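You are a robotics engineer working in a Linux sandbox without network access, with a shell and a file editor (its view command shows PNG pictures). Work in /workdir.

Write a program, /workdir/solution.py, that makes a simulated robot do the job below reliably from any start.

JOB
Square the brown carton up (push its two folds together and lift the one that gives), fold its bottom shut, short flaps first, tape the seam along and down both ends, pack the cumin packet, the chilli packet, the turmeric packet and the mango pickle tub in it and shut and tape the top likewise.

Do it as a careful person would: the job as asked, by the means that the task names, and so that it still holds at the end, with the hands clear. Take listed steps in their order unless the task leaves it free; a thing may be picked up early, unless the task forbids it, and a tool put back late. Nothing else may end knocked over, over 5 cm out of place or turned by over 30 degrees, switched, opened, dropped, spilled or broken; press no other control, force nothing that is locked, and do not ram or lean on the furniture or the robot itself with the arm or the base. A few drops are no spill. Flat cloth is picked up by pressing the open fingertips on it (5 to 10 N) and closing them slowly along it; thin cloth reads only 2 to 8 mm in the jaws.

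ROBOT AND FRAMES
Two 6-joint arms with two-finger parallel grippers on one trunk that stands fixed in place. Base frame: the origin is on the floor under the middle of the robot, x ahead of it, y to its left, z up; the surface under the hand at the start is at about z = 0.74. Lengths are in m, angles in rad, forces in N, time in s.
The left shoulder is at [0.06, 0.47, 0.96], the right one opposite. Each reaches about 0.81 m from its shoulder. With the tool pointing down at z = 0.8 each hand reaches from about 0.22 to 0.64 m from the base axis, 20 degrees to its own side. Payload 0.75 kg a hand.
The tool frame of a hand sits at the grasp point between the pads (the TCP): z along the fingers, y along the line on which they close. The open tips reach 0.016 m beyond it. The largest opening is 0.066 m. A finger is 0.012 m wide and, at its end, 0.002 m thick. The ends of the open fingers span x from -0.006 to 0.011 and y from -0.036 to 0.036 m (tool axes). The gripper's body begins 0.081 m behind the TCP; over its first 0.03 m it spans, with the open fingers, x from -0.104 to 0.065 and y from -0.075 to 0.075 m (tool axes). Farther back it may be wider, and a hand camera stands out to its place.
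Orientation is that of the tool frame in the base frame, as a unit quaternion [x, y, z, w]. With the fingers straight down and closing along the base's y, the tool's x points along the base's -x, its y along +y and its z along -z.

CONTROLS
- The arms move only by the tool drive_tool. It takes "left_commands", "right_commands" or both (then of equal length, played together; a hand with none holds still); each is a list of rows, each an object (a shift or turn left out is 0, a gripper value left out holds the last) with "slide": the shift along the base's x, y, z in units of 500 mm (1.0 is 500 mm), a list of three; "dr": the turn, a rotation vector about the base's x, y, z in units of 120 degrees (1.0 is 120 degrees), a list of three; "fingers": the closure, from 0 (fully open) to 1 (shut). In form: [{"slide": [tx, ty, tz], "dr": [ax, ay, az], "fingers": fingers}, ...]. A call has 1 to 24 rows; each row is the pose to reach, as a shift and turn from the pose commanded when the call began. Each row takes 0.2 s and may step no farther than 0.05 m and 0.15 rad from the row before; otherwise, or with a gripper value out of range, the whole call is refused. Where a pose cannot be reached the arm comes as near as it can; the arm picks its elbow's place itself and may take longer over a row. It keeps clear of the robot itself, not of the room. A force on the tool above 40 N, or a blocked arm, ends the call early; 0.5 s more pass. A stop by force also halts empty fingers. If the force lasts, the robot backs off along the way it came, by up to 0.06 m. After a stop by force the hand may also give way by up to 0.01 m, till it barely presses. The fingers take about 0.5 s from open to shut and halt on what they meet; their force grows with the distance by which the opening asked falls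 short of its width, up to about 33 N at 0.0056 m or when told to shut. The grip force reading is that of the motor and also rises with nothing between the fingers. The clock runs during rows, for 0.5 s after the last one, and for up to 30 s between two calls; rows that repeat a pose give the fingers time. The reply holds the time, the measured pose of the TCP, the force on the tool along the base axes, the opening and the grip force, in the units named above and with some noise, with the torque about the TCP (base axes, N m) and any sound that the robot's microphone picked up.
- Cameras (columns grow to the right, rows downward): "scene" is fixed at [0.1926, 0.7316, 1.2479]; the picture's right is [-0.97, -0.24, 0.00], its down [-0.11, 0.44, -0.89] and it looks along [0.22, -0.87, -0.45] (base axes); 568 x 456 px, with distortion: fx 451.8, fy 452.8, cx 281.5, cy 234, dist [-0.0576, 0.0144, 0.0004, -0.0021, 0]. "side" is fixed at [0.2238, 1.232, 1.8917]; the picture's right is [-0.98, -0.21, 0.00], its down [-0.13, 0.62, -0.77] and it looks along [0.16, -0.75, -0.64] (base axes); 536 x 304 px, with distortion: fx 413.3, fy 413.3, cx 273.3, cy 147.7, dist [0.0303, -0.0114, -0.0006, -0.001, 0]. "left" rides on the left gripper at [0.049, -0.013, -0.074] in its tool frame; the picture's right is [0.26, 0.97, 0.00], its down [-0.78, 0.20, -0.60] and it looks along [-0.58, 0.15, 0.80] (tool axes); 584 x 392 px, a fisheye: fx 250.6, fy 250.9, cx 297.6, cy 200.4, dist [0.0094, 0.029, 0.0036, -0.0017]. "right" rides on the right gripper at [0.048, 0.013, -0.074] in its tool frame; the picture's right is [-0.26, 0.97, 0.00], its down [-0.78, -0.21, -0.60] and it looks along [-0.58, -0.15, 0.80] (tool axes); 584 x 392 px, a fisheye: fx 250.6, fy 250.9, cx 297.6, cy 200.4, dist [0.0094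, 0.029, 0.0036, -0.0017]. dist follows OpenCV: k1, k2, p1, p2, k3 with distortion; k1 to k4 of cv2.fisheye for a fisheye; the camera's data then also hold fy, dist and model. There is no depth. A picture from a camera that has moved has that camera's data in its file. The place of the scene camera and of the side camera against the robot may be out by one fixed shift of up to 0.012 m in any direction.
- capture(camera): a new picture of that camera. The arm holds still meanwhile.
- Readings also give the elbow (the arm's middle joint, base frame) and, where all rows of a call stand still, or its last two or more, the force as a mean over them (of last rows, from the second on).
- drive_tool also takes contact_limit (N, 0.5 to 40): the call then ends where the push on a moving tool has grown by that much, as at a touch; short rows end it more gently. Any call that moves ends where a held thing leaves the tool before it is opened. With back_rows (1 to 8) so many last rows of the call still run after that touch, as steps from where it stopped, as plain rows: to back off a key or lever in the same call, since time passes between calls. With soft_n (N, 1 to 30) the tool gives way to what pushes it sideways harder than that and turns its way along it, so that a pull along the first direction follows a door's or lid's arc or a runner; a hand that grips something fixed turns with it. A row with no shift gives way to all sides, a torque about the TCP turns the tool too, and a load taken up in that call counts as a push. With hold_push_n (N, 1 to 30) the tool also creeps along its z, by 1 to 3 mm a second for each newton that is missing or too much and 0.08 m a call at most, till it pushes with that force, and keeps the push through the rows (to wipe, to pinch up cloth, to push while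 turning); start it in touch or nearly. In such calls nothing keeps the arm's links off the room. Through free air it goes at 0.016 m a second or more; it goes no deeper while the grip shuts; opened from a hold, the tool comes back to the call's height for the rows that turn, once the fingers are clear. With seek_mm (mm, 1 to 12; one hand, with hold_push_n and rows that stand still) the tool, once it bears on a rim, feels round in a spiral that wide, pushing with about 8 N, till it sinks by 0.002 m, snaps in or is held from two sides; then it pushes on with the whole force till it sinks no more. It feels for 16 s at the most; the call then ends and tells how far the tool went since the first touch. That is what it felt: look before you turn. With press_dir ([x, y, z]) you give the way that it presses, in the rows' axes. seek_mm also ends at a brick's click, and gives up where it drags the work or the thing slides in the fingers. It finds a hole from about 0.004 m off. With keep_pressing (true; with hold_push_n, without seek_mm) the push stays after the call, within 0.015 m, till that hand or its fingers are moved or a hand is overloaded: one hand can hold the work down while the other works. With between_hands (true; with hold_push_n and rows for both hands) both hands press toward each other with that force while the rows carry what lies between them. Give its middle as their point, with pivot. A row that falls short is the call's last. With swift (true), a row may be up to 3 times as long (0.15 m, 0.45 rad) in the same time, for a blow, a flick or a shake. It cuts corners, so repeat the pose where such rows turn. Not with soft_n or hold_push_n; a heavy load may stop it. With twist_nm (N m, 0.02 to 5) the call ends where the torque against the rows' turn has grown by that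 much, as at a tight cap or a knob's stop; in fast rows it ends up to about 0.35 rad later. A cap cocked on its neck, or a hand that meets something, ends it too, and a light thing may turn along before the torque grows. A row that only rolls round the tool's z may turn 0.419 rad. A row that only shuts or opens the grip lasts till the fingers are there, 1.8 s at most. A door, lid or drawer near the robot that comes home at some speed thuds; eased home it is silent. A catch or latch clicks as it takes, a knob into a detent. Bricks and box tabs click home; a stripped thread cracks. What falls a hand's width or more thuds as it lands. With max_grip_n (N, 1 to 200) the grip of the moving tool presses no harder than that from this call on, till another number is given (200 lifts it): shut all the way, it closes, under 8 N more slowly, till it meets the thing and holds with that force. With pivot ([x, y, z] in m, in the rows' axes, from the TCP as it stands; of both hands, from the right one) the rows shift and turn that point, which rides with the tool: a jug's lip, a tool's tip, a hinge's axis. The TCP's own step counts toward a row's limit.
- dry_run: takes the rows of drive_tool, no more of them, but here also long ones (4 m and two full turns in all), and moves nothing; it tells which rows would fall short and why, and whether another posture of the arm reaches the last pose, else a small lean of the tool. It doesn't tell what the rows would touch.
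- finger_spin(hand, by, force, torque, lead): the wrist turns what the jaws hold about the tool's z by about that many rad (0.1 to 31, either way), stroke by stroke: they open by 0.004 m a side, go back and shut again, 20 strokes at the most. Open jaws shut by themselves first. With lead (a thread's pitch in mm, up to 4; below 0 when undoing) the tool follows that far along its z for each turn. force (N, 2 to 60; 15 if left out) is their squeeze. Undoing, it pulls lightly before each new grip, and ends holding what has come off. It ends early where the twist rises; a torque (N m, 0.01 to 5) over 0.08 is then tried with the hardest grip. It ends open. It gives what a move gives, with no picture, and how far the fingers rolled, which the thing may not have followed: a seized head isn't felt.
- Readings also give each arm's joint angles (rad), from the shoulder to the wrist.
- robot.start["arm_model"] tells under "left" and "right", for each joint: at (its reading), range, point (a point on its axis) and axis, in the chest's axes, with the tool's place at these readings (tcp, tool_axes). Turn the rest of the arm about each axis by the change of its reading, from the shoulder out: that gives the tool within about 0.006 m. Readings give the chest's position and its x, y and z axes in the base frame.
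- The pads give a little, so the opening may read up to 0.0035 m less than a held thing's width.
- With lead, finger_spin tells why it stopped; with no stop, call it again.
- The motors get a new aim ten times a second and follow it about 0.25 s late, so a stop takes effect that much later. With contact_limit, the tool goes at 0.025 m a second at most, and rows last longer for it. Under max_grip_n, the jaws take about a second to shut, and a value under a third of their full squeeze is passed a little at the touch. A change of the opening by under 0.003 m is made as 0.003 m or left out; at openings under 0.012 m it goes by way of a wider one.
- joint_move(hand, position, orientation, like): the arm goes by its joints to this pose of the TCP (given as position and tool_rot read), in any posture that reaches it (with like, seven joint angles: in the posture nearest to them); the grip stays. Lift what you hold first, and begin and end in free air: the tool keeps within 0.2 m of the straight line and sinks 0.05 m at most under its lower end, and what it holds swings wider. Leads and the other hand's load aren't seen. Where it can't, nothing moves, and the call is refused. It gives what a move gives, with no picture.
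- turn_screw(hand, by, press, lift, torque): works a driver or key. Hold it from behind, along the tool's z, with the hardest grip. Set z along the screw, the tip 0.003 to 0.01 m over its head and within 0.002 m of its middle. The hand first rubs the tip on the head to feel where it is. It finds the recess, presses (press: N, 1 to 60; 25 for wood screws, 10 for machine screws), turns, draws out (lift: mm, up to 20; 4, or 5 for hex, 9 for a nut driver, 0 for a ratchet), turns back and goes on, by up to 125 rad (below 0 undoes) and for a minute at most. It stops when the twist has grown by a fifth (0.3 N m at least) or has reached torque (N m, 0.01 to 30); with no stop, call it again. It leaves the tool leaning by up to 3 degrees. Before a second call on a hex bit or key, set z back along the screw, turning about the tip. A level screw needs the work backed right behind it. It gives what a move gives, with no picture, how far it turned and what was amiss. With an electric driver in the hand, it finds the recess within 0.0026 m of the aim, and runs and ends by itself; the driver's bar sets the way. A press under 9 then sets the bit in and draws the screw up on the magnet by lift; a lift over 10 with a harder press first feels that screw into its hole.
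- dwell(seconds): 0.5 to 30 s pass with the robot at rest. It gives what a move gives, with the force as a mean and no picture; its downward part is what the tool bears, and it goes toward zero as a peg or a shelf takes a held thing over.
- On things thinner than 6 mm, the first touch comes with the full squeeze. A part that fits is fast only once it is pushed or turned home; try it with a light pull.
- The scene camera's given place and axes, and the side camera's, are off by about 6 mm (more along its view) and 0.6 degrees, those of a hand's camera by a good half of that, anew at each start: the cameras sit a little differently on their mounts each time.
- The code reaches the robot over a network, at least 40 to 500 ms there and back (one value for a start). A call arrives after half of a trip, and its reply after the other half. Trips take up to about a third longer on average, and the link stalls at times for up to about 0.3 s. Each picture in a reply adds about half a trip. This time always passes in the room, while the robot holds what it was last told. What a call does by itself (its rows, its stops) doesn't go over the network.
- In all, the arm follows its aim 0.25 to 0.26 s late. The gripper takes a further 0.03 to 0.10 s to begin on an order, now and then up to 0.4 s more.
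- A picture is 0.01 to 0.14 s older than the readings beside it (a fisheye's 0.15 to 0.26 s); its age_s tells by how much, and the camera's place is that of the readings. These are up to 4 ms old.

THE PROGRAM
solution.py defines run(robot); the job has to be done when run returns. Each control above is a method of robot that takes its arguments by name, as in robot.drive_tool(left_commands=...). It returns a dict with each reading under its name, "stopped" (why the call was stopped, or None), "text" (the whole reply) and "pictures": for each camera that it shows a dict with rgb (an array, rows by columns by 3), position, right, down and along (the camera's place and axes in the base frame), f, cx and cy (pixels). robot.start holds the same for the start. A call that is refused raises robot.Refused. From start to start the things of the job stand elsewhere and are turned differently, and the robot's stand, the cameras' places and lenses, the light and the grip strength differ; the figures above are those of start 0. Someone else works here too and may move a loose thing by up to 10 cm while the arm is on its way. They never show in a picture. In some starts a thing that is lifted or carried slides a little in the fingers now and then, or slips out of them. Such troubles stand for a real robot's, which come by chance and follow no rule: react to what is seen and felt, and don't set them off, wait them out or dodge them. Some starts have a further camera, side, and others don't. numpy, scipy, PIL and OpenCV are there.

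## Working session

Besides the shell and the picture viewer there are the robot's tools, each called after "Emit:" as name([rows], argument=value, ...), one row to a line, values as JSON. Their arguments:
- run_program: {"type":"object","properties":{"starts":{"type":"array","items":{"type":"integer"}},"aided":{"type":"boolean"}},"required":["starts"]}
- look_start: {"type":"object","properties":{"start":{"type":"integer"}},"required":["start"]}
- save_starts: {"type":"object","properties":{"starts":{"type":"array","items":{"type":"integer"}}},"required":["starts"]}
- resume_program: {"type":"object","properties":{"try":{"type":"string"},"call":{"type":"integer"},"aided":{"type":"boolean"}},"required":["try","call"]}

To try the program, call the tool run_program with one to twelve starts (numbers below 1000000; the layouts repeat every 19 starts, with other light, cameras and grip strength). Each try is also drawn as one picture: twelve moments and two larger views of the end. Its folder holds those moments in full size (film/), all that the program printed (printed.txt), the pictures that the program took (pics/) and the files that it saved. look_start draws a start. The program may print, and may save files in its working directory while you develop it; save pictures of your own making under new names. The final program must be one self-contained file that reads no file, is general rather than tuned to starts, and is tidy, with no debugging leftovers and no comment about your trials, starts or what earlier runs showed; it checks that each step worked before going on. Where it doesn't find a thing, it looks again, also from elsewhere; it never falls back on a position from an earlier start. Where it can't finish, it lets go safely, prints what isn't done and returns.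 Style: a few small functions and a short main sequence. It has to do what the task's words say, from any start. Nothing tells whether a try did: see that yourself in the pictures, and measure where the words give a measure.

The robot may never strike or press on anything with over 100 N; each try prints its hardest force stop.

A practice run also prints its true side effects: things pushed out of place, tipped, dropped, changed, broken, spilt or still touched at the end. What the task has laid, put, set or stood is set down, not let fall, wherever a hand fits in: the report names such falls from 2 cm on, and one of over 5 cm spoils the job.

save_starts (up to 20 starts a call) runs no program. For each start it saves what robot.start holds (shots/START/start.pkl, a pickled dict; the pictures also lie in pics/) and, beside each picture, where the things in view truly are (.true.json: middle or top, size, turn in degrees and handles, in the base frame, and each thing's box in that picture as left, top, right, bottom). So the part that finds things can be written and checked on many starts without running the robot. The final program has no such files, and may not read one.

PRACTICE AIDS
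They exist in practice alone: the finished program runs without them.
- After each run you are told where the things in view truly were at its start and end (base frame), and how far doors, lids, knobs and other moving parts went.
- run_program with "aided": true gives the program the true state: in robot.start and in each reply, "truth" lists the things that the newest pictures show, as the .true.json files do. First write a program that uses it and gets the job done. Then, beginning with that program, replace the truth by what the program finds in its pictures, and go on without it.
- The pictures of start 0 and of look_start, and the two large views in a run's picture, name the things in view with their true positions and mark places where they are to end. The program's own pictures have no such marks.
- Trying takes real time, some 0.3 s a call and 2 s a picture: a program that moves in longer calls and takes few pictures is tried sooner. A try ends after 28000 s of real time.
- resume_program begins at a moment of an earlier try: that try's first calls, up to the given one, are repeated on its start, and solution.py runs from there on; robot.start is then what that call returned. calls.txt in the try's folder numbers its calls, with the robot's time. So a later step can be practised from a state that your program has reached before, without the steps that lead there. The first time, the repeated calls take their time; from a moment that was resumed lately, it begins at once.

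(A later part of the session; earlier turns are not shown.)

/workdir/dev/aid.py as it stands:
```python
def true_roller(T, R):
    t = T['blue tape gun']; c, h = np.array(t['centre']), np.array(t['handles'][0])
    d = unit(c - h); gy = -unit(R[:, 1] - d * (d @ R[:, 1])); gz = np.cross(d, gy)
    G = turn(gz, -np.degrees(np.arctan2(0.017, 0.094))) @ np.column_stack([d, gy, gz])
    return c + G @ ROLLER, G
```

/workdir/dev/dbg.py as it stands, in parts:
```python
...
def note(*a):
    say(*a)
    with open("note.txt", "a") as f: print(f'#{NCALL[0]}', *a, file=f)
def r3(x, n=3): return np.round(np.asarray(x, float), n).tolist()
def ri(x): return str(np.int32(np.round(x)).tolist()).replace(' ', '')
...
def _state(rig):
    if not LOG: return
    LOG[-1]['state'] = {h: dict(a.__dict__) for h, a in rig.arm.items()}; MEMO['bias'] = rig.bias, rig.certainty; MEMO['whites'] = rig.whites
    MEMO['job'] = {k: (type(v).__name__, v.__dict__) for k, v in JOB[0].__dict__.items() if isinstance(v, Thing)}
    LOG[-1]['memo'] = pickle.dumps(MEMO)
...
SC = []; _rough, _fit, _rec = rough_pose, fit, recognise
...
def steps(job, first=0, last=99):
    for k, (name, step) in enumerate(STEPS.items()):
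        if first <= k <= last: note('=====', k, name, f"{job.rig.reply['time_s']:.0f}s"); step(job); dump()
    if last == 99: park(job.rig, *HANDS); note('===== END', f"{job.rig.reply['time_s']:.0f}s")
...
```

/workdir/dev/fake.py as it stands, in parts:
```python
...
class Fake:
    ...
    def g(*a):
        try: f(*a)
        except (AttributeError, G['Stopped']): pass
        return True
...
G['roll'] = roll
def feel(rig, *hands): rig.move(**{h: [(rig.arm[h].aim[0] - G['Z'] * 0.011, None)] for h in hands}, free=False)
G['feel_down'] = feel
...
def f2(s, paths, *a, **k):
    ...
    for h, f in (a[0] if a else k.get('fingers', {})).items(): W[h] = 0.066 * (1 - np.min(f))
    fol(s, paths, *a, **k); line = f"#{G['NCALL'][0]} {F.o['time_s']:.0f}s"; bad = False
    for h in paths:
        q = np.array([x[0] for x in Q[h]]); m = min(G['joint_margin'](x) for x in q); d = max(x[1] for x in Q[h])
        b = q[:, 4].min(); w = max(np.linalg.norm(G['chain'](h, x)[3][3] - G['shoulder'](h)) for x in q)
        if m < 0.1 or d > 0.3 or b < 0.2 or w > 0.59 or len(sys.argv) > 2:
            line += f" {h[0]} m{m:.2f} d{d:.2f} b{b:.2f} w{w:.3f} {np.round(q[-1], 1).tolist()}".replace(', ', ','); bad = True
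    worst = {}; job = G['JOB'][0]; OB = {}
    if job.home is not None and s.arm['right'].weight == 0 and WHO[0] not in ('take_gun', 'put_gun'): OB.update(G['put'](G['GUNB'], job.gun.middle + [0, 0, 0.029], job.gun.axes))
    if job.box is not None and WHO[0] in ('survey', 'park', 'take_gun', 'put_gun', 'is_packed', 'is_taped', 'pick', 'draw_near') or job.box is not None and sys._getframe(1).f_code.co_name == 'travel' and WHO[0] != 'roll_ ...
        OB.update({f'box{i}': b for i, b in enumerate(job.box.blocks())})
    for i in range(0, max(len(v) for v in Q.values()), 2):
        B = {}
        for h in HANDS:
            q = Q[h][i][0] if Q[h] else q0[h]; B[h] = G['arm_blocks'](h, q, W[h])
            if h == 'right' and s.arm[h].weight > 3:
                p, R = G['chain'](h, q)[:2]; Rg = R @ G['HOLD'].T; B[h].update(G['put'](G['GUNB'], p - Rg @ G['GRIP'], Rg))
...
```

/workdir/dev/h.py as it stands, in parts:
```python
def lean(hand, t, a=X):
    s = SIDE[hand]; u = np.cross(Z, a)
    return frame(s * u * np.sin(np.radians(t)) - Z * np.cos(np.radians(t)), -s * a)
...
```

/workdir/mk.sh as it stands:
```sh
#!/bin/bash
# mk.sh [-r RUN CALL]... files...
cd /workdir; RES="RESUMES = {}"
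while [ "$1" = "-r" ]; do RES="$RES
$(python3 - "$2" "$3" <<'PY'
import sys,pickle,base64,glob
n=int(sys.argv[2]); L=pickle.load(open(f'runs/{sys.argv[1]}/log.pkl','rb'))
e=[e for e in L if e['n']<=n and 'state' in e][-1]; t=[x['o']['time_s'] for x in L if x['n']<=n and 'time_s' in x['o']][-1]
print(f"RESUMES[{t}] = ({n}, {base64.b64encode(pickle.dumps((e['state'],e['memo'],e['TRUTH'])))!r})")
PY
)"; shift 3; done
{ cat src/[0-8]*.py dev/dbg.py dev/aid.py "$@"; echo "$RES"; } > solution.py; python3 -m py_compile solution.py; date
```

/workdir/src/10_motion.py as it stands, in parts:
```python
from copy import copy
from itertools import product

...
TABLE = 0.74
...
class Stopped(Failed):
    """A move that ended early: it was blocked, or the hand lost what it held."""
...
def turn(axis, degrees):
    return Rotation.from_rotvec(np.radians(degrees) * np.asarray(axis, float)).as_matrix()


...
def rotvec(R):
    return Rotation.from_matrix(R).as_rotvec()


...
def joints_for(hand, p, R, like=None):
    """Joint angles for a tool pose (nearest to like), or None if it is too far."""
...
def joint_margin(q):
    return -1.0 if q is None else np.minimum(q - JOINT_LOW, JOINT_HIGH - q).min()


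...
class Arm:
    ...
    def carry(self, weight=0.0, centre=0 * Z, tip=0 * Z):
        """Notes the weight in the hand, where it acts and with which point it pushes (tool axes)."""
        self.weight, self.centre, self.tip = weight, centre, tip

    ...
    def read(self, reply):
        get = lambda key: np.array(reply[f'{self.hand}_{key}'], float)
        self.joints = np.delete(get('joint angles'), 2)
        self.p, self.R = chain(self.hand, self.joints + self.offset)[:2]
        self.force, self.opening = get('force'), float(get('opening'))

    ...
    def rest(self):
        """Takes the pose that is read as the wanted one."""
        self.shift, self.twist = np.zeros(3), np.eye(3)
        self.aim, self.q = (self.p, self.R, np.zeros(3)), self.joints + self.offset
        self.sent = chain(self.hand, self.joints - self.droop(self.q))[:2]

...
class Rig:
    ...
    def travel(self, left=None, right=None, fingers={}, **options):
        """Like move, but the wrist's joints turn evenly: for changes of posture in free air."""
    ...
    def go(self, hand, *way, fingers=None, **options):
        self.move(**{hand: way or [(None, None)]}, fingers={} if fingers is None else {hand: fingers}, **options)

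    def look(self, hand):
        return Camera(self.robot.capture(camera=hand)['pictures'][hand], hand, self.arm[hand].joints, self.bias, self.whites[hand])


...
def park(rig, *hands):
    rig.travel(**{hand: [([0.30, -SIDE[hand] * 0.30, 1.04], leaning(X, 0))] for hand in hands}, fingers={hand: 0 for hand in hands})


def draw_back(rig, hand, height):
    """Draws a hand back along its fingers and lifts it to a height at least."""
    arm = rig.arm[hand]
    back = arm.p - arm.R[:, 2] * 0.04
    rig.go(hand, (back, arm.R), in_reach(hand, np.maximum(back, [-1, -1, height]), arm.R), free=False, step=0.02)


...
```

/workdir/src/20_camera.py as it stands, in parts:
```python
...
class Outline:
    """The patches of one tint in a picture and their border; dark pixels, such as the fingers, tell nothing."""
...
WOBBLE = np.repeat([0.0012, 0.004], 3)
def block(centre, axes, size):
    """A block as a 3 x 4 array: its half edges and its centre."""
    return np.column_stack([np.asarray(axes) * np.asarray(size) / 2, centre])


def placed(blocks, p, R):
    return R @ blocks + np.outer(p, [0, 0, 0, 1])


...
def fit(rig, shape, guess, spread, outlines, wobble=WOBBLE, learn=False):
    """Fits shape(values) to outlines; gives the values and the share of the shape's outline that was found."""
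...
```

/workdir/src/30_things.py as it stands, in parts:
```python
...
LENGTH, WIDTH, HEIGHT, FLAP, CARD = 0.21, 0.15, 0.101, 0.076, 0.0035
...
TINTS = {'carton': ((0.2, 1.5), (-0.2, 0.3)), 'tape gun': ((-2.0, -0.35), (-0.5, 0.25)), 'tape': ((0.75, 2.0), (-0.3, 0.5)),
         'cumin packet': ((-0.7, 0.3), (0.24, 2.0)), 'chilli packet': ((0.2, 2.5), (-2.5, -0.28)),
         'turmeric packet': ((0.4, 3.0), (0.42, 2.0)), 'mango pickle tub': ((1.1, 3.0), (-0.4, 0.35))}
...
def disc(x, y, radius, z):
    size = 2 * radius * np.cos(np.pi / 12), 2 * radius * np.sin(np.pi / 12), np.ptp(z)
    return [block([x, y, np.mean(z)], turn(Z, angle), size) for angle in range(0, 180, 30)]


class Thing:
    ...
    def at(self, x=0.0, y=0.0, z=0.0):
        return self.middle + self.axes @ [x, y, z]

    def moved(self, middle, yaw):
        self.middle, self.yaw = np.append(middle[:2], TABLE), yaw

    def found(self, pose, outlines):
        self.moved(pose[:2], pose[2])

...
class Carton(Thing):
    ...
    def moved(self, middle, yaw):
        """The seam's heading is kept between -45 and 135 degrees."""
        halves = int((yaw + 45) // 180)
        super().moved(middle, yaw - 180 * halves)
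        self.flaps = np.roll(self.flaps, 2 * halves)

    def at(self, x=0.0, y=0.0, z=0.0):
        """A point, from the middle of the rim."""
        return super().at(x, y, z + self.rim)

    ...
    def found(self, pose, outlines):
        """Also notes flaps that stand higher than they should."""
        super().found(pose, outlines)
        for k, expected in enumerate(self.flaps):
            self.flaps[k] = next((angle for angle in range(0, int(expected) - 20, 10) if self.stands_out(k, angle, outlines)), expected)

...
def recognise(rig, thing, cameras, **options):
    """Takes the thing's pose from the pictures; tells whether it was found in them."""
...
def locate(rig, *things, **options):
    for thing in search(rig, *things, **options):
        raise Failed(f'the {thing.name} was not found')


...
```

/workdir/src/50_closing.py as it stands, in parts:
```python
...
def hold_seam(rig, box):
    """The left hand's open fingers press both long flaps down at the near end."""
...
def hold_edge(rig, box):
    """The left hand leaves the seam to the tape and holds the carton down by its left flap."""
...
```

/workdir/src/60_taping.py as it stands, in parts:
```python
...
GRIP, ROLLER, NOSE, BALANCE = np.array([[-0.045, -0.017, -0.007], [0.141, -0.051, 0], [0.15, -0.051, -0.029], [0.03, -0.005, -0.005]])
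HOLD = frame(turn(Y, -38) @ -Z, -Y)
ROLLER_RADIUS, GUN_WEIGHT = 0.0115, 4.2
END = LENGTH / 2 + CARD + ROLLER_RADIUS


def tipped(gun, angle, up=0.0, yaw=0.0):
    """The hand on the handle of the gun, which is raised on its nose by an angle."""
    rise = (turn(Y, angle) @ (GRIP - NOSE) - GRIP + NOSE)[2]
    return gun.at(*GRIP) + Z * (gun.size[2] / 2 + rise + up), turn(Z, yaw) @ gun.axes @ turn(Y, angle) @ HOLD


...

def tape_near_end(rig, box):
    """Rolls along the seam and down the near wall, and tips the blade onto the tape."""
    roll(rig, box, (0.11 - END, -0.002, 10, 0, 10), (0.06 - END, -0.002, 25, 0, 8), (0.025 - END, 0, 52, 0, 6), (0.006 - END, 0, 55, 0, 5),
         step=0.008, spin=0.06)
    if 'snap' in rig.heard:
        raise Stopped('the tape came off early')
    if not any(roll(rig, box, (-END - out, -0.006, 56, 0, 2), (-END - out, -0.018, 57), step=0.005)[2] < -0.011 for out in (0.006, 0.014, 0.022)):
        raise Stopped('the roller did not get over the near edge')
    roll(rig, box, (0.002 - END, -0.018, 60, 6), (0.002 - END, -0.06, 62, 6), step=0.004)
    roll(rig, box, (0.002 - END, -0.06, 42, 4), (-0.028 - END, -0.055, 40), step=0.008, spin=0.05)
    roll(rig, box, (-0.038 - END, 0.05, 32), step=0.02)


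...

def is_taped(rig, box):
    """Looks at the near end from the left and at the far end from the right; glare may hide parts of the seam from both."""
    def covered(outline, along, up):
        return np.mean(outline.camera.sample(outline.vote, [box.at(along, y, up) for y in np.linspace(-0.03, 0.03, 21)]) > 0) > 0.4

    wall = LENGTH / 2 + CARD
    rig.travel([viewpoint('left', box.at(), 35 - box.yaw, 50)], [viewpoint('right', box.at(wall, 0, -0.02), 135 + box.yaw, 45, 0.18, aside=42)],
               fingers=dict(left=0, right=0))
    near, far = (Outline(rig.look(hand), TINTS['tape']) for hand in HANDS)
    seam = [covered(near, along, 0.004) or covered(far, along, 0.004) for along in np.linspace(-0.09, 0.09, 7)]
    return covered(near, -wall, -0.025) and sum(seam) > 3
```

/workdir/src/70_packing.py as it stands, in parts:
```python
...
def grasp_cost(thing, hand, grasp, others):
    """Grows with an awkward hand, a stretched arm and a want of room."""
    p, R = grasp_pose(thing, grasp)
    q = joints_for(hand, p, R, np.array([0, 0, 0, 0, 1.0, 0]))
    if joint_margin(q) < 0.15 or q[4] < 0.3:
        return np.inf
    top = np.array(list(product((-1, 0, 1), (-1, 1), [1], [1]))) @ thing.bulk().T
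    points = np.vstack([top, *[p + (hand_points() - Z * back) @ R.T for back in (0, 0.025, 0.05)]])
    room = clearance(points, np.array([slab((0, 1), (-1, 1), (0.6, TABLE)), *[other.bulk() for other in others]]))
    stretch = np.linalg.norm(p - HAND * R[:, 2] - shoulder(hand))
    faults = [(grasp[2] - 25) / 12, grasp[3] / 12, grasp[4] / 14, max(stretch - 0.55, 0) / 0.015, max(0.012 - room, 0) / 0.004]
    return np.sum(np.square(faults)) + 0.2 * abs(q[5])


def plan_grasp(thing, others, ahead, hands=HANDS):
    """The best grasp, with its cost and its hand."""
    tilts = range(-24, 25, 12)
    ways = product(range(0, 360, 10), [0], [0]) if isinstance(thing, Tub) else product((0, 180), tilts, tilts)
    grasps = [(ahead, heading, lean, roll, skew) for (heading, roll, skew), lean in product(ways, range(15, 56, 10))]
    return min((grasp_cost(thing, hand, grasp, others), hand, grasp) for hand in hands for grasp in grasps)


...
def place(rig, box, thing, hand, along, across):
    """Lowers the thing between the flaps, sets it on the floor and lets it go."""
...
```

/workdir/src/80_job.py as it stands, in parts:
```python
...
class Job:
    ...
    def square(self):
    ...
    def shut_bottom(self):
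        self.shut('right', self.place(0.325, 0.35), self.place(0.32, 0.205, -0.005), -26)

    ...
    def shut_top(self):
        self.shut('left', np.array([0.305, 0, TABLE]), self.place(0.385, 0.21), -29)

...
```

```bash
cd /workdir && python3 - <<'EOF'
s=open('src/70_packing.py').read()
s=s.replace('''    q = joints_for(hand, p, R, np.array([0, 0, 0, 0, 1.0, 0]))
    if joint_margin(q) < 0.15 or q[4] < 0.3:
        return np.inf
''','''    q, before = (joints_for(hand, p - R[:, 2] * back, R, np.array([0, 0, 0, 0, 1.0, 0])) for back in (0, 0.05))
    if joint_margin(q) < 0.03 or min(q[4], before[4]) < 0.18:
        return np.inf
''')
s=s.replace('''    faults = [(grasp[2] - 25) / 12, grasp[3] / 12, grasp[4] / 14, max(stretch - 0.55, 0) / 0.015, max(0.012 - room, 0) / 0.004]
    return np.sum(np.square(faults)) + 0.2 * abs(q[5])''','''    awkward = [(grasp[2] - 25) / 12, grasp[3] / 12, grasp[4] / 14]
    tight = [(stretch - 0.55) / 0.015, (0.012 - room) / 0.004, (0.2 - joint_margin(q)) / 0.04, (0.35 - q[4]) / 0.05]
    return np.sum(np.square([*awkward, *np.maximum(tight, 0)])) + 0.2 * abs(q[5])''')
s=s.replace('''    tilts = range(-24, 25, 12)
    ways = product(range(0, 360, 10), [0], [0]) if isinstance(thing, Tub) else product((0, 180), tilts, tilts)
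    grasps = [(ahead, heading, lean, roll, skew) for (heading, roll, skew), lean in product(ways, range(15, 56, 10))]''','''    ways = product(range(0, 360, 10), [0], [0]) if isinstance(thing, Tub) else product((0, 180), range(-24, 25, 12), range(-30, 31, 10))
    grasps = [(ahead, heading, lean, roll, skew) for (heading, roll, skew), lean in product(ways, range(18, 61, 7))]''')
open('src/70_packing.py','w').write(s)

s=open('src/60_taping.py').read()
a=s.index('def tipped'); b=s.index('def tape_near_end')
s=s[:a]+'''def tipped(gun, angle, back=0.0, yaw=0.0, up=0.0):
    """The hand on the handle of the gun, which is raised by an angle on its nose; the nose lies so far back from its place."""
    G = turn(Z, yaw) @ gun.axes @ turn(Y, angle)
    return gun.at(NOSE[0] - back, NOSE[1] + yaw * 0.0005, up) + G @ (gun.grip - NOSE), G @ gun.hold


def take_gun(rig, gun):
    """Raises the gun on its nose before it is lifted, so that it hangs from the fingers and doesn't turn in them."""
    gun.grip, gun.hold, middle = GRIP, HOLD, gun.middle
    rig.travel(None, [tipped(gun, 0, up=0.22)], fingers=dict(right=0))
    rig.go('right', tipped(gun, 0, up=0.08))
    if not recognise(rig, gun, [rig.look('right')], wobble=WOBBLE / 100) or np.linalg.norm(gun.middle - middle) > 0.03:
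        raise Stopped('the tape gun is not where it was')
    rig.go('right', tipped(gun, 0, up=0.04))
    rig.go('right', tipped(gun, 0), step=0.015)
    rig.go('right', fingers=1, free=False, max_grip_n=200)
    if not 0.012 < rig.arm['right'].opening < 0.03:
        raise Stopped('the tape gun was missed')
    rig.go('right', *[(*tipped(gun, *step), Z * 3) for step in ((10, 0.003), (25, 0.018), (40, 0.047), (55, 0.087, -6))], free=False)
    rig.arm['right'].carry(GUN_WEIGHT, HOLD.T @ (BALANCE - GRIP), HOLD.T @ (ROLLER - GRIP))
    rig.go('right', tipped(gun, 66, 0.11, -25), tipped(gun, 76, 0.13, -48, 0.006), tipped(gun, 80, 0.14, -55, 0.12))


def put_gun(rig, gun):
    """Stands the gun on its nose and draws the handle back and down, since a steep gun that is pushed ahead jams."""
    rig.go('right', tipped(gun, 80, 0.12, -55, 0.12), tipped(gun, 76, 0.105, -48, 0.018))
    rig.go('right', tipped(gun, 72, 0.1, -42, 0.002), free=False, step=0.008)
    rig.arm['right'].carry(GUN_WEIGHT / 2)
    rig.go('right', *[tipped(gun, *step) for step in ((60, 0.108, -22), (42, 0.114, -4), (28, 0.06), (15, 0.015), (5, 0.002), (0,))],
           free=False, step=0.015)
    rig.arm['right'].carry()
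    rig.go('right', fingers=0, free=False)
    rig.go('right', tipped(gun, 0, up=0.04), tipped(gun, 0, up=0.22), free=False)


def roll(rig, box, gun, *way, free=False, **options):
    """Takes the roller through steps, each (along, up, lean[, push forward, push down, across]); gives where it is read to be."""
    def pose(along, up, lean, forward=0.0, down=0.0, across=0.0):
        G = box.axes @ turn(Y, -lean) @ np.column_stack([-Z, X, -Y])
        return origin + box.axes @ [along, across, up] + G @ (gun.grip - ROLLER), G @ gun.hold, box.axes @ [forward, 0, -down]

    arm, origin = rig.arm['right'], box.at(z=0.003 + ROLLER_RADIUS)
    rig.go('right', *[pose(*step) for step in way], free=free, **options)
    return (arm.p + arm.R @ gun.hold.T @ (ROLLER - gun.grip) - origin) @ box.axes


def sight_gun(rig, gun):
    """Finds in the left camera how far the gun has turned and slid in the fingers."""
    def seat(droop, ahead, above):
        return GRIP + [ahead, 0, above], turn(Y, -droop) @ HOLD

    def tape(values):
        grip, hold = seat(*values)
        return placed(TAPE, arm.p - arm.R @ hold.T @ grip, arm.R @ hold.T)

    arm, outlines = rig.arm['right'], [Outline(rig.look('left'), TINTS['tape'])]
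    values, share = max((fit(rig, tape, [droop, 0, 0], [5, 0.008, 0.004], outlines) for droop in (0, 7, 14, -7)), key=lambda found: found[1])
    if share < 0.5:
        raise Stopped('the tape gun was not seen in the hand')
    gun.grip, gun.hold = seat(*values)


def tape_far_end(rig, box, gun):
    """Rolls up the far wall till the tape is heard to unwind, and on over the edge."""
    steer = partial(roll, rig, box, gun)
    steer((END + 0.02, 0.04, 0, 0, 0, -0.12), (END + 0.02, 0.025, 0), free=True)
    sight_gun(rig, gun)
    for push in (7, 10):
        steer((END + 0.022, -0.02, -8), (END + 0.015, -0.062, -8), free=True)
        steer((END - 0.003, -0.062, -8, -push), step=0.005)
        rig.heard = ''
        steer((END - 0.003, -0.05, -8, -push, -3), (END - 0.003, -0.012, -8, -push, -3), step=0.004)
        if 'rip' in rig.heard:
            break
    else:
        raise Stopped('the tape did not take')
    if not any(steer((END - 0.018, up, -6, -2, -2), step=0.005)[0] < END - 0.02 for up in np.arange(0, 0.02, 0.004)):
        raise Stopped('the roller did not get over the far edge')
    steer((END - 0.022, -0.002, -4, 0, 8), (END - 0.075, -0.002, 3, 0, 10), step=0.008)


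'''+s[b:]
a=s.index('def tape_near_end'); b=s.index('def is_taped')
s=s[:a]+'''def tape_near_end(rig, box, gun):
    """Rolls along the seam and down the near wall, and tips the blade onto the tape."""
    steer = partial(roll, rig, box, gun)
    steer((0.11 - END, -0.002, 10, 0, 10), (0.06 - END, -0.002, 25, 0, 8), (0.025 - END, 0, 52, 0, 6), (0.006 - END, 0, 55, 0, 5),
          step=0.008, spin=0.06)
    if 'snap' in rig.heard:
        raise Stopped('the tape came off early')
    if not any(steer((-END - out, -0.006, 56, 0, 2), (-END - out, -0.018, 57), step=0.005)[2] < -0.011 for out in (0.006, 0.014, 0.022)):
        raise Stopped('the roller did not get over the near edge')
    steer((0.002 - END, -0.018, 59, 6), (0.002 - END, -0.06, 61, 6), step=0.004)
    steer((0.002 - END, -0.06, 42, 4), (-0.028 - END, -0.055, 40), step=0.008, spin=0.05)
    steer((-0.038 - END, 0.05, 32), step=0.02)


def tape_seam(rig, box, gun, rest):
    """Tapes the seam and lays the gun down as rest lies, also if the taping was stopped."""
    locate(rig, gun)
    park(rig, 'left')
    take_gun(rig, gun)
    try:
        hold_seam(rig, box)
        tape_far_end(rig, box, gun)
        hold_edge(rig, box)
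        tape_near_end(rig, box, gun)
    except Failed:
        draw_back(rig, 'right', TABLE + box.rim + 0.25)
        raise
    finally:
        rig.go('left', (rig.arm['left'].p + box.axes @ [0, 0.02, 0.05], None), free=False)
        if rig.arm['right'].opening > 0.012:
            roll(rig, box, gun, (0, 0.09, 10, 0, 0, -0.12), (0.06, 0.06, 0, 0, 0, -0.2))
            gun.moved(rest.middle, rest.yaw)
            put_gun(rig, gun)


'''+s[b:]
s=s.replace("END = LENGTH","TAPE = np.array([*disc(0.036, 0.008, 0.0535, (-0.024, 0.024)), block([0.107, -0.0115, 0], turn(Z, -62), (0.101, 0.001, 0.048))])\nEND = LENGTH")
open('src/60_taping.py','w').write(s)
s=open('src/10_motion.py').read()
s=s.replace("from itertools import product","from functools import partial\nfrom itertools import product")
open('src/10_motion.py','w').write(s)
s=open('src/80_job.py').read()
s=s.replace("self.place(0.32, 0.205, -0.005), -26)","self.place(0.32, 0.21, -0.005), -20)").replace("self.place(0.385, 0.21), -29)","self.place(0.385, 0.21), -25)")
open('src/80_job.py','w').write(s)
s=open('dev/fake.py').read()
s=s.replace("def feel(rig","G['sight_gun'] = lambda *a: None\ndef feel(rig").replace("not in ('take_gun', 'put_gun')","not in ('take_gun', 'put_gun')")
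open('dev/fake.py','w').write(s)
EOF
cat >> dev/aid.py <<'EOF'
def true_seat(T, arm):
    p, G = true_roller(T, arm.R); g = (arm.R @ HOLD.T).T @ G; G = arm.R @ HOLD.T @ turn(Y, np.degrees(np.arctan2(-g[2, 0], g[0, 0])))
    s = ROLLER + G.T @ (arm.p - p) - GRIP
    return np.degrees(np.arctan2(-g[2, 0], g[0, 0])), s[0], s[2]
EOF
cat > dev/x3.py <<'EOF'
_sight = sight_gun
def sight_gun(rig, gun):
    SC.clear()
    try: _sight(rig, gun)
    except Stopped: pass
    d, a, b = true_seat(TRUTH, rig.arm['right']); tip = lambda: gun.hold.T @ (ROLLER - gun.grip); seen = tip(), np.degrees(rotvec(HOLD @ gun.hold.T)[1]), gun.grip - GRIP
    gun.grip, gun.hold = GRIP + [a, 0, b], turn(Y, -d) @ HOLD; _state(rig)
    note('SIGHT', r3(SC, 2), 'seen', ri([seen[1], *seen[2][::2] * 1000]), 'true', ri([d, a * 1000, b * 1000]), 'roller err', ri(gun.hold @ (seen[0] - tip()) * 1000), TRUTH['blue tape gun']['n'])
def trial(job): steps(job)
EOF
./mk.sh dev/full.py; (python3 dev/fake.py 4 > tmp/f4.txt 2>&1 & python3 dev/fake.py 6 > tmp/f7.txt 2>&1; wait); sed -n '/===== 1/,$p' tmp/f4.txt | cut -c1-200 ; sed -n '/===== 1/,$p' tmp/f7.txt | cut -c1-200
```

```text
===== 1 fold the bottom shut 143s
===== 2 tape the bottom 255s
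===== 3 turn the carton over 362s
roll_carton #145 388s [l 10 body/table] [r 10 body/table] [ro 10 motor/handle]
===== 4 pack the goods 403s
pick #186 485s [lo 11 fore/box2]
pick #187 486s [lo 6 fore/box2]
place #233 583s r m0.32 d0.14 b1.16 w0.593 [1.1,0.7,0.6,0.1,1.9,-2.0]
===== 5 fold the top shut 600s
===== 6 tape the top 709s
===== END 823s
end 823.2000000000016 calls 317 pics 86
===== 1 fold the bottom shut 144s
===== 2 tape the bottom 254s
take_gun #106 280s r m0.20 d0.11 b1.67 w0.594 [0.3,0.8,0.6,0.7,2.0,-1.7]
put_gun #127 339s r m0.06 d0.21 b1.07 w0.605 [0.3,0.9,0.7,0.6,1.9,-2.0]
===== 3 turn the carton over 362s
roll_carton #145 388s [l 10 body/table] [r 10 body/table] [ro 7 fore/handle]
===== 4 pack the goods 403s
EXC TypeError("'NoneType' object is not subscriptable") ['steps', 'pack', 'ensure', '<lambda>', 'pack', 'g', 'plan_grasp', '<genexpr>', 'grasp_cost']
TypeError("'NoneType' object is not subscriptable")
end 592.4000000000008 calls 237 pics 70
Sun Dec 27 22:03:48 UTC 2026
```

```bash
cd /workdir && wc -l src/*.py && cat src/10_motion.py
```

```text
  372 src/10_motion.py
  163 src/20_camera.py
  273 src/30_things.py
  113 src/40_squaring.py
  105 src/50_closing.py
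  137 src/60_taping.py
  143 src/70_packing.py
  119 src/80_job.py
 1425 total
from copy import copy
from functools import partial
from itertools import product

import cv2
import numpy as np
from scipy.linalg import block_diag
from scipy.spatial import cKDTree
from scipy.spatial.transform import Rotation

HANDS = ('left', 'right')
TABLE = 0.74
X, Y, Z = np.eye(3)


class Failed(Exception):
    """A step that could not be done."""


class Stopped(Failed):
    """A move that ended early: it was blocked, or the hand lost what it held."""


# ---------------------------------------------------------------- geometry

def unit(v):
    v = np.asarray(v, float)
    return v / np.linalg.norm(v, axis=-1, keepdims=True)


def turn(axis, degrees):
    return Rotation.from_rotvec(np.radians(degrees) * np.asarray(axis, float)).as_matrix()


def rotmat(v):
    return Rotation.from_rotvec(v).as_matrix()


def rotvec(R):
    return Rotation.from_matrix(R).as_rotvec()


def frame(z, y):
    """Tool axes with the fingers along z, closing along y."""
    z = unit(z)
    y = unit(y - z * np.dot(y, z))
    return np.column_stack([np.cross(y, z), y, z])


def wrap(angle):
    return (angle + np.pi) % (2 * np.pi) - np.pi


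# ---------------------------------------------------------------- arm model

SIDE = {'left': -1.0, 'right': 1.0}
UPPER, UPPER_BEND, FOREARM, HAND = 0.30585, 0.19595, 0.3, 0.1997
JOINT_LOW = np.array([-3.05, -1.81, 0.22, -3.05, -1.83, -3.05])
JOINT_HIGH = np.array([3.05, 1.22, 3.10, 3.05, 2.19, 3.05])
JOINT_STEP = np.array([0.08, 0.09, 0.1, 0.14, 0.13, 0.14])
JOINT_PLAY = np.array([0.0044, 0.012, 0.009, 0.003, 0.003, 0.005])
JOINT_SAG = np.array([0.0, 0.044, 0.023, 0.066, 0.054, 0.017])
JOINT_STIFFNESS = np.array([68.0, 220.0, 260.0, 120.0, 150.0, 40.0])

# The errors to be found for each hand: its camera's shift and turn on the mount, and the offsets of the joints.
BIAS = {'left': slice(0, 12), 'right': slice(12, 24)}
BIAS_SPREAD = np.repeat([0.003, 0.005, 0.02, 0.045] * 2, 3)


def shoulder(hand):
    return np.array([0.06, -0.47 * SIDE[hand], 0.96])


def about_z(a):
    c, s = np.cos(a), np.sin(a)
    return np.array([[c, -s, 0], [s, c, 0], [0, 0, 1.0]])


def about_y(a):
    c, s = np.cos(a), np.sin(a)
    return np.array([[c, 0, s], [0, 1.0, 0], [-s, 0, c]])


def chain(hand, q):
    """Tool pose, and the axis and a point of each joint."""
    s, base = SIDE[hand], shoulder(hand)
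    waist = about_z(s * q[0])
    elbow = base + UPPER * (waist @ about_y(q[1] + UPPER_BEND))[:, 2]
    forearm = waist @ about_y(q[1] + q[2])
    wrist = elbow + FOREARM * forearm[:, 2]
    rolled = forearm @ about_z(s * q[3])
    R = rolled @ about_y(q[4]) @ about_z(s * q[5])
    axes = np.array([s * Z, waist[:, 1], waist[:, 1], s * forearm[:, 2], rolled[:, 1], s * R[:, 2]])
    return wrist + HAND * R[:, 2], R, axes, np.array([base, base, elbow, wrist, wrist, wrist])


def joints_for(hand, p, R, like=None):
    """Joint angles for a tool pose (nearest to like), or None if it is too far."""
    s, w = SIDE[hand], p - HAND * R[:, 2] - shoulder(hand)
    heading, out = np.arctan2(w[1], w[0]), np.hypot(w[0], w[1])
    cosine = (w @ w - UPPER ** 2 - FOREARM ** 2) / (2 * UPPER * FOREARM)
    if abs(cosine) > 1:
        return None
    bend = np.arccos(cosine)
    lean = np.arctan2(out, w[2]) - np.arctan2(FOREARM * np.sin(bend), UPPER + FOREARM * cosine)
    M = (about_z(heading) @ about_y(lean + bend)).T @ R
    roll, spin = np.arctan2(M[1, 2], M[0, 2]), np.arctan2(M[2, 1], -M[2, 0])
    pitch = np.arccos(np.clip(M[2, 2], -1, 1))
    arm = [s * heading, lean - UPPER_BEND, bend + UPPER_BEND]
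    q = np.array(arm + [s * roll, pitch, s * spin])
    like = np.array(arm + [0, 0.3, 0]) if like is None else like
    return min((q, other_wrist(q)), key=lambda q: np.abs(q - like).sum())


def in_reach(hand, p, R):
    """The pose, drawn level toward the shoulder as far as the arm needs."""
    w = p - HAND * R[:, 2] - shoulder(hand)
    return p - unit(w * [1, 1, 0]) * max(0, np.hypot(*w[:2]) - np.sqrt(0.585 ** 2 - w[2] ** 2)), R


def other_wrist(q):
    return np.array([*q[:3], wrap(q[3] + np.pi), -q[4], wrap(q[5] + np.pi)])


def joint_margin(q):
    return -1.0 if q is None else np.minimum(q - JOINT_LOW, JOINT_HIGH - q).min()


def straightened(hand, a, b, count):
    """Postures from a to b in which the wrist's joints turn evenly and the tool keeps to a straight line."""
    path = np.linspace(a, b, count + 1)[1:]
    for q, wanted in zip(path, np.linspace(chain(hand, a)[0], chain(hand, b)[0], count + 1)[1:]):
        for _ in range(6):
            p, _, axes, points = chain(hand, q)
            J = np.cross(axes[:3], p - points[:3])
            q[:3] += np.linalg.solve(J @ J.T + 0.002 * np.eye(3), J @ (wanted - p))
            q[:] = np.clip(q, JOINT_LOW + [0, 0, 0.2, 0, 0, 0], JOINT_HIGH)
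    return path


def sag(hand, q):
    """How far the joints give under the hand's weight."""
    _, R, axes, points = chain(hand, q)
    weight_at = points[3] + 0.1 * R[:, 2] - 0.012 * R[:, 0]
    return JOINT_SAG * np.einsum('ij,ij->i', np.cross(weight_at - points, -Z), axes)


def give(hand, q, push, at):
    """How far the joints give when a point of the tool pushes with this force."""
    p, R, axes, points = chain(hand, q)
    return np.einsum('ij,ij->i', np.cross(p + R @ at - points, push), axes) / JOINT_STIFFNESS


class Arm:
    """Turns wanted tool poses into commands that allow for the joints' play and sag."""

    def __init__(self, hand, reply):
        self.hand, self.offset = hand, np.zeros(6)
        self.read(reply)
        self.play = np.zeros(6)
        self.carry()
        self.rest()

    def carry(self, weight=0.0, centre=0 * Z, tip=0 * Z):
        """Notes the weight in the hand, where it acts and with which point it pushes (tool axes)."""
        self.weight, self.centre, self.tip = weight, centre, tip

    def droop(self, q):
        return sag(self.hand, q) - give(self.hand, q, self.weight * Z, self.centre)

    def read(self, reply):
        get = lambda key: np.array(reply[f'{self.hand}_{key}'], float)
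        self.joints = np.delete(get('joint angles'), 2)
        self.p, self.R = chain(self.hand, self.joints + self.offset)[:2]
        self.force, self.opening = get('force'), float(get('opening'))

    def correct(self, offset):
        """Takes new errors of the joints' readings; the arm stays where it is."""
        self.q, self.offset = self.q + offset - self.offset, offset
        self.p, self.R = chain(self.hand, self.joints + offset)[:2]
        self.aim = (*self.pose_at(self.q)[:2], self.aim[2])

    def rest(self):
        """Takes the pose that is read as the wanted one."""
        self.shift, self.twist = np.zeros(3), np.eye(3)
        self.aim, self.q = (self.p, self.R, np.zeros(3)), self.joints + self.offset
        self.sent = chain(self.hand, self.joints - self.droop(self.q))[:2]

    def solve(self, p, R, like):
        q = joints_for(self.hand, p + self.shift, self.twist @ R, like)
        if q is None:
            raise Failed(f'the {self.hand} hand cannot reach {np.round(p, 3)}')
        return q

    def rows_to(self, p, R):
        """How many rows the joints need for a short step."""
        return int(np.clip(np.ceil((np.abs(self.solve(p, R, self.q) - self.q) / JOINT_STEP).max() / 1.5), 1, 8))

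    def command(self, p, R, push):
        self.aim, q = (p, R, push), self.solve(p, R, self.q)
        self.play = np.clip(self.play + 5 * (q - self.q), -JOINT_PLAY, JOINT_PLAY)
        self.q = q
        return chain(self.hand, q - self.offset + self.play - self.droop(q) + give(self.hand, q, push, self.tip))[:2]

    def posture(self, p, R, bend):
        """Joint angles for a pose, the wrist bent to the side that bend's sign gives."""
        q = self.solve(p, R, self.q)
        return other_wrist(q) if q[4] * bend < 0 else q

    def pose_at(self, q):
        p, R = chain(self.hand, q)[:2]
        return p - self.shift, self.twist.T @ R, np.zeros(3)

    def learn(self):
        """Takes what a move through free air fell short into the next commands."""
        if np.linalg.norm(self.aim[0] - self.p) > 0.022:
            raise Stopped(f'something was in the way of the {self.hand} hand')
        self.shift = np.clip(self.shift + self.aim[0] - self.p, -0.03, 0.03)
        self.twist = rotmat(np.clip(rotvec(self.aim[1] @ self.R.T @ self.twist), -0.12, 0.12))
        q = joints_for(self.hand, self.aim[0] + self.shift, self.twist @ self.aim[1], self.q)
        self.q = self.q if q is None else q


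class Rig:
    """Both arms and the cameras."""

    def __init__(self, robot):
        self.robot, self.reply, self.heard = robot, robot.start, ''
        self.arm = {hand: Arm(hand, robot.start) for hand in HANDS}
        self.whites = {hand: [] for hand in HANDS}
        self.bias, self.certainty = np.zeros(len(BIAS_SPREAD)), np.diag(BIAS_SPREAD ** -2.0)

    def calibrate(self, bias, certainty):
        self.bias, self.certainty = bias, certainty
        for hand, arm in self.arm.items():
            arm.correct(bias[BIAS[hand]][6:])

    def take(self, reply):
        self.reply = reply
        for arm in self.arm.values():
            arm.read(reply)

    def send(self, poses, fingers, options):
        rows = {}
        for hand, path in poses.items():
            p0, R0 = self.arm[hand].sent
            rows[f'{hand}_commands'] = [dict(slide=((p - p0) / 0.5).tolist(), dr=(rotvec(R @ R0.T) / np.radians(120)).tolist())
                                        for p, R in path]
            if hand in fingers:
                closures = np.atleast_1d(fingers[hand])
                for row, closure in zip(rows[f'{hand}_commands'], np.linspace(closures[0], closures[-1], len(path))):
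                    row['fingers'] = float(closure)
        self.take(self.robot.drive_tool(**rows, **options))
        self.heard += self.reply['text'].partition('heard:')[2].split('\n')[0]
        for hand, path in poses.items():
            self.arm[hand].sent = path[-1]

    def follow(self, paths, fingers={}, free=True, **options):
        """Plays equally long lists of close poses; free tells that they end in free air."""
        poses = {hand: [] for hand in paths}
        for k in range(len(next(iter(paths.values())))):
            count = max(self.arm[hand].rows_to(*path[k][:2]) for hand, path in paths.items())
            for hand, path in paths.items():
                poses[hand] += [self.arm[hand].command(*pose) for pose in between(self.arm[hand].aim, path[k], count)]
        poses = subdivide(poses, {hand: self.arm[hand].sent for hand in poses})
        for k in range(0, len(next(iter(poses.values()))), 24):
            self.send({hand: path[k:k + 24] for hand, path in poses.items()}, fingers, options)
            if self.reply['stopped'] or 'out of reach' in self.reply['text']:
                for hand in poses:
                    self.arm[hand].rest()
                raise Stopped(self.reply['stopped'] or 'a pose was out of reach')
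        for hand in paths if free else ():
            self.arm[hand].learn()

    def move(self, left=None, right=None, fingers={}, step=0.035, spin=0.11, **options):
        """Straight moves through poses (position, axes[, push]); None keeps the last; two hands go in step."""
        ways = {hand: way for hand, way in zip(HANDS, (left, right)) if way}
        last = {hand: self.arm[hand].aim for hand in ways}
        paths = {hand: [] for hand in ways}
        for k in range(max(map(len, ways.values()))):
            goal = {hand: [old if new is None else np.asarray(new, float)
                           for old, new in zip(last[hand], (*way[min(k, len(way) - 1)], np.zeros(3)))]
                    for hand, way in ways.items()}
            count = max(steps_between(last[hand], goal[hand], step, spin) for hand in ways)
            for hand in ways:
                paths[hand] += between(last[hand], goal[hand], count)
            last = goal
        self.follow(paths, fingers, **options)

    def travel(self, left=None, right=None, fingers={}, **options):
        """Like move, but the wrist's joints turn evenly: for changes of posture in free air."""
        ways = {hand: way for hand, way in zip(HANDS, (left, right)) if way}
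        last = {hand: self.arm[hand].q for hand in ways}
        paths = {hand: [] for hand in ways}
        for k in range(max(map(len, ways.values()))):
            goal = {hand: self.arm[hand].posture(*way[min(k, len(way) - 1)][:2], last[hand][4]) for hand, way in ways.items()}
            count = max(1, *(int(np.ceil((np.abs(goal[hand] - last[hand]) / JOINT_STEP).max())) for hand in ways))
            for hand in ways:
                paths[hand] += [self.arm[hand].pose_at(q) for q in straightened(hand, last[hand], goal[hand], count)]
            last = goal
        self.follow(paths, fingers, **options)

    def go(self, hand, *way, fingers=None, **options):
        self.move(**{hand: way or [(None, None)]}, fingers={} if fingers is None else {hand: fingers}, **options)

    def look(self, hand):
        return Camera(self.robot.capture(camera=hand)['pictures'][hand], hand, self.arm[hand].joints, self.bias, self.whites[hand])


def steps_between(a, b, step, spin):
    far = max(np.linalg.norm(b[0] - a[0]) / step, np.linalg.norm(rotvec(b[1] @ a[1].T)) / spin,
              *(np.linalg.norm(new - old) / 5 for old, new in zip(a[2:], b[2:])))
    return max(1, int(np.ceil(far - 1e-6)))


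def between(a, b, count):
    v = rotvec(b[1] @ a[1].T)
    return [(a[0] + (b[0] - a[0]) * t, rotmat(v * t) @ a[1], *(old + (new - old) * t for old, new in zip(a[2:], b[2:])))
            for t in np.arange(1, count + 1) / count]


def subdivide(paths, last):
    """Splits the rows that are longer than the controller takes."""
    out = {hand: [] for hand in paths}
    for k in range(len(next(iter(paths.values())))):
        count = max(steps_between(last[hand], path[k], 0.049, 0.147) for hand, path in paths.items())
        for hand, path in paths.items():
            out[hand] += between(last[hand], path[k], count)
        last = {hand: path[k] for hand, path in paths.items()}
    return out


def leaning(toward, degrees):
    """Tool axes with the fingers pointing down and so many degrees toward a level direction, the hand camera behind."""
    side = np.cross(Z, toward)
    return turn(side, -degrees) @ frame(-Z, side)


def tip_at(point, R):
    """The pose with the middle of the fingertips at a point."""
    return np.asarray(point) - R @ [0.0025, 0, 0.016], R


def touching(point, R, normal, opening=0.0):
    """The pose in which the fingertips just touch a plane at a point."""
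    return tip_at(point + normal * (np.abs(normal @ R[:, :2]) @ [0.0075, opening / 2 + 0.003]), R)


def both(pose, *steps):
    """The ways of the two hands through pose(hand, *step)."""
    return [[pose(hand, *step) for step in steps] for hand in HANDS]


def park(rig, *hands):
    rig.travel(**{hand: [([0.30, -SIDE[hand] * 0.30, 1.04], leaning(X, 0))] for hand in hands}, fingers={hand: 0 for hand in hands})


def draw_back(rig, hand, height):
    """Draws a hand back along its fingers and lifts it to a height at least."""
    arm = rig.arm[hand]
    back = arm.p - arm.R[:, 2] * 0.04
    rig.go(hand, (back, arm.R), in_reach(hand, np.maximum(back, [-1, -1, height]), arm.R), free=False, step=0.02)


def withdraw(rig):
    """Opens both hands where they are and takes them clear."""
    rig.move([(rig.arm['left'].p, None)], [(rig.arm['right'].p, None)], dict(left=0, right=0), free=False, max_grip_n=200)
    for hand in HANDS:
        rig.arm[hand].carry()
        draw_back(rig, hand, 1.02)
```

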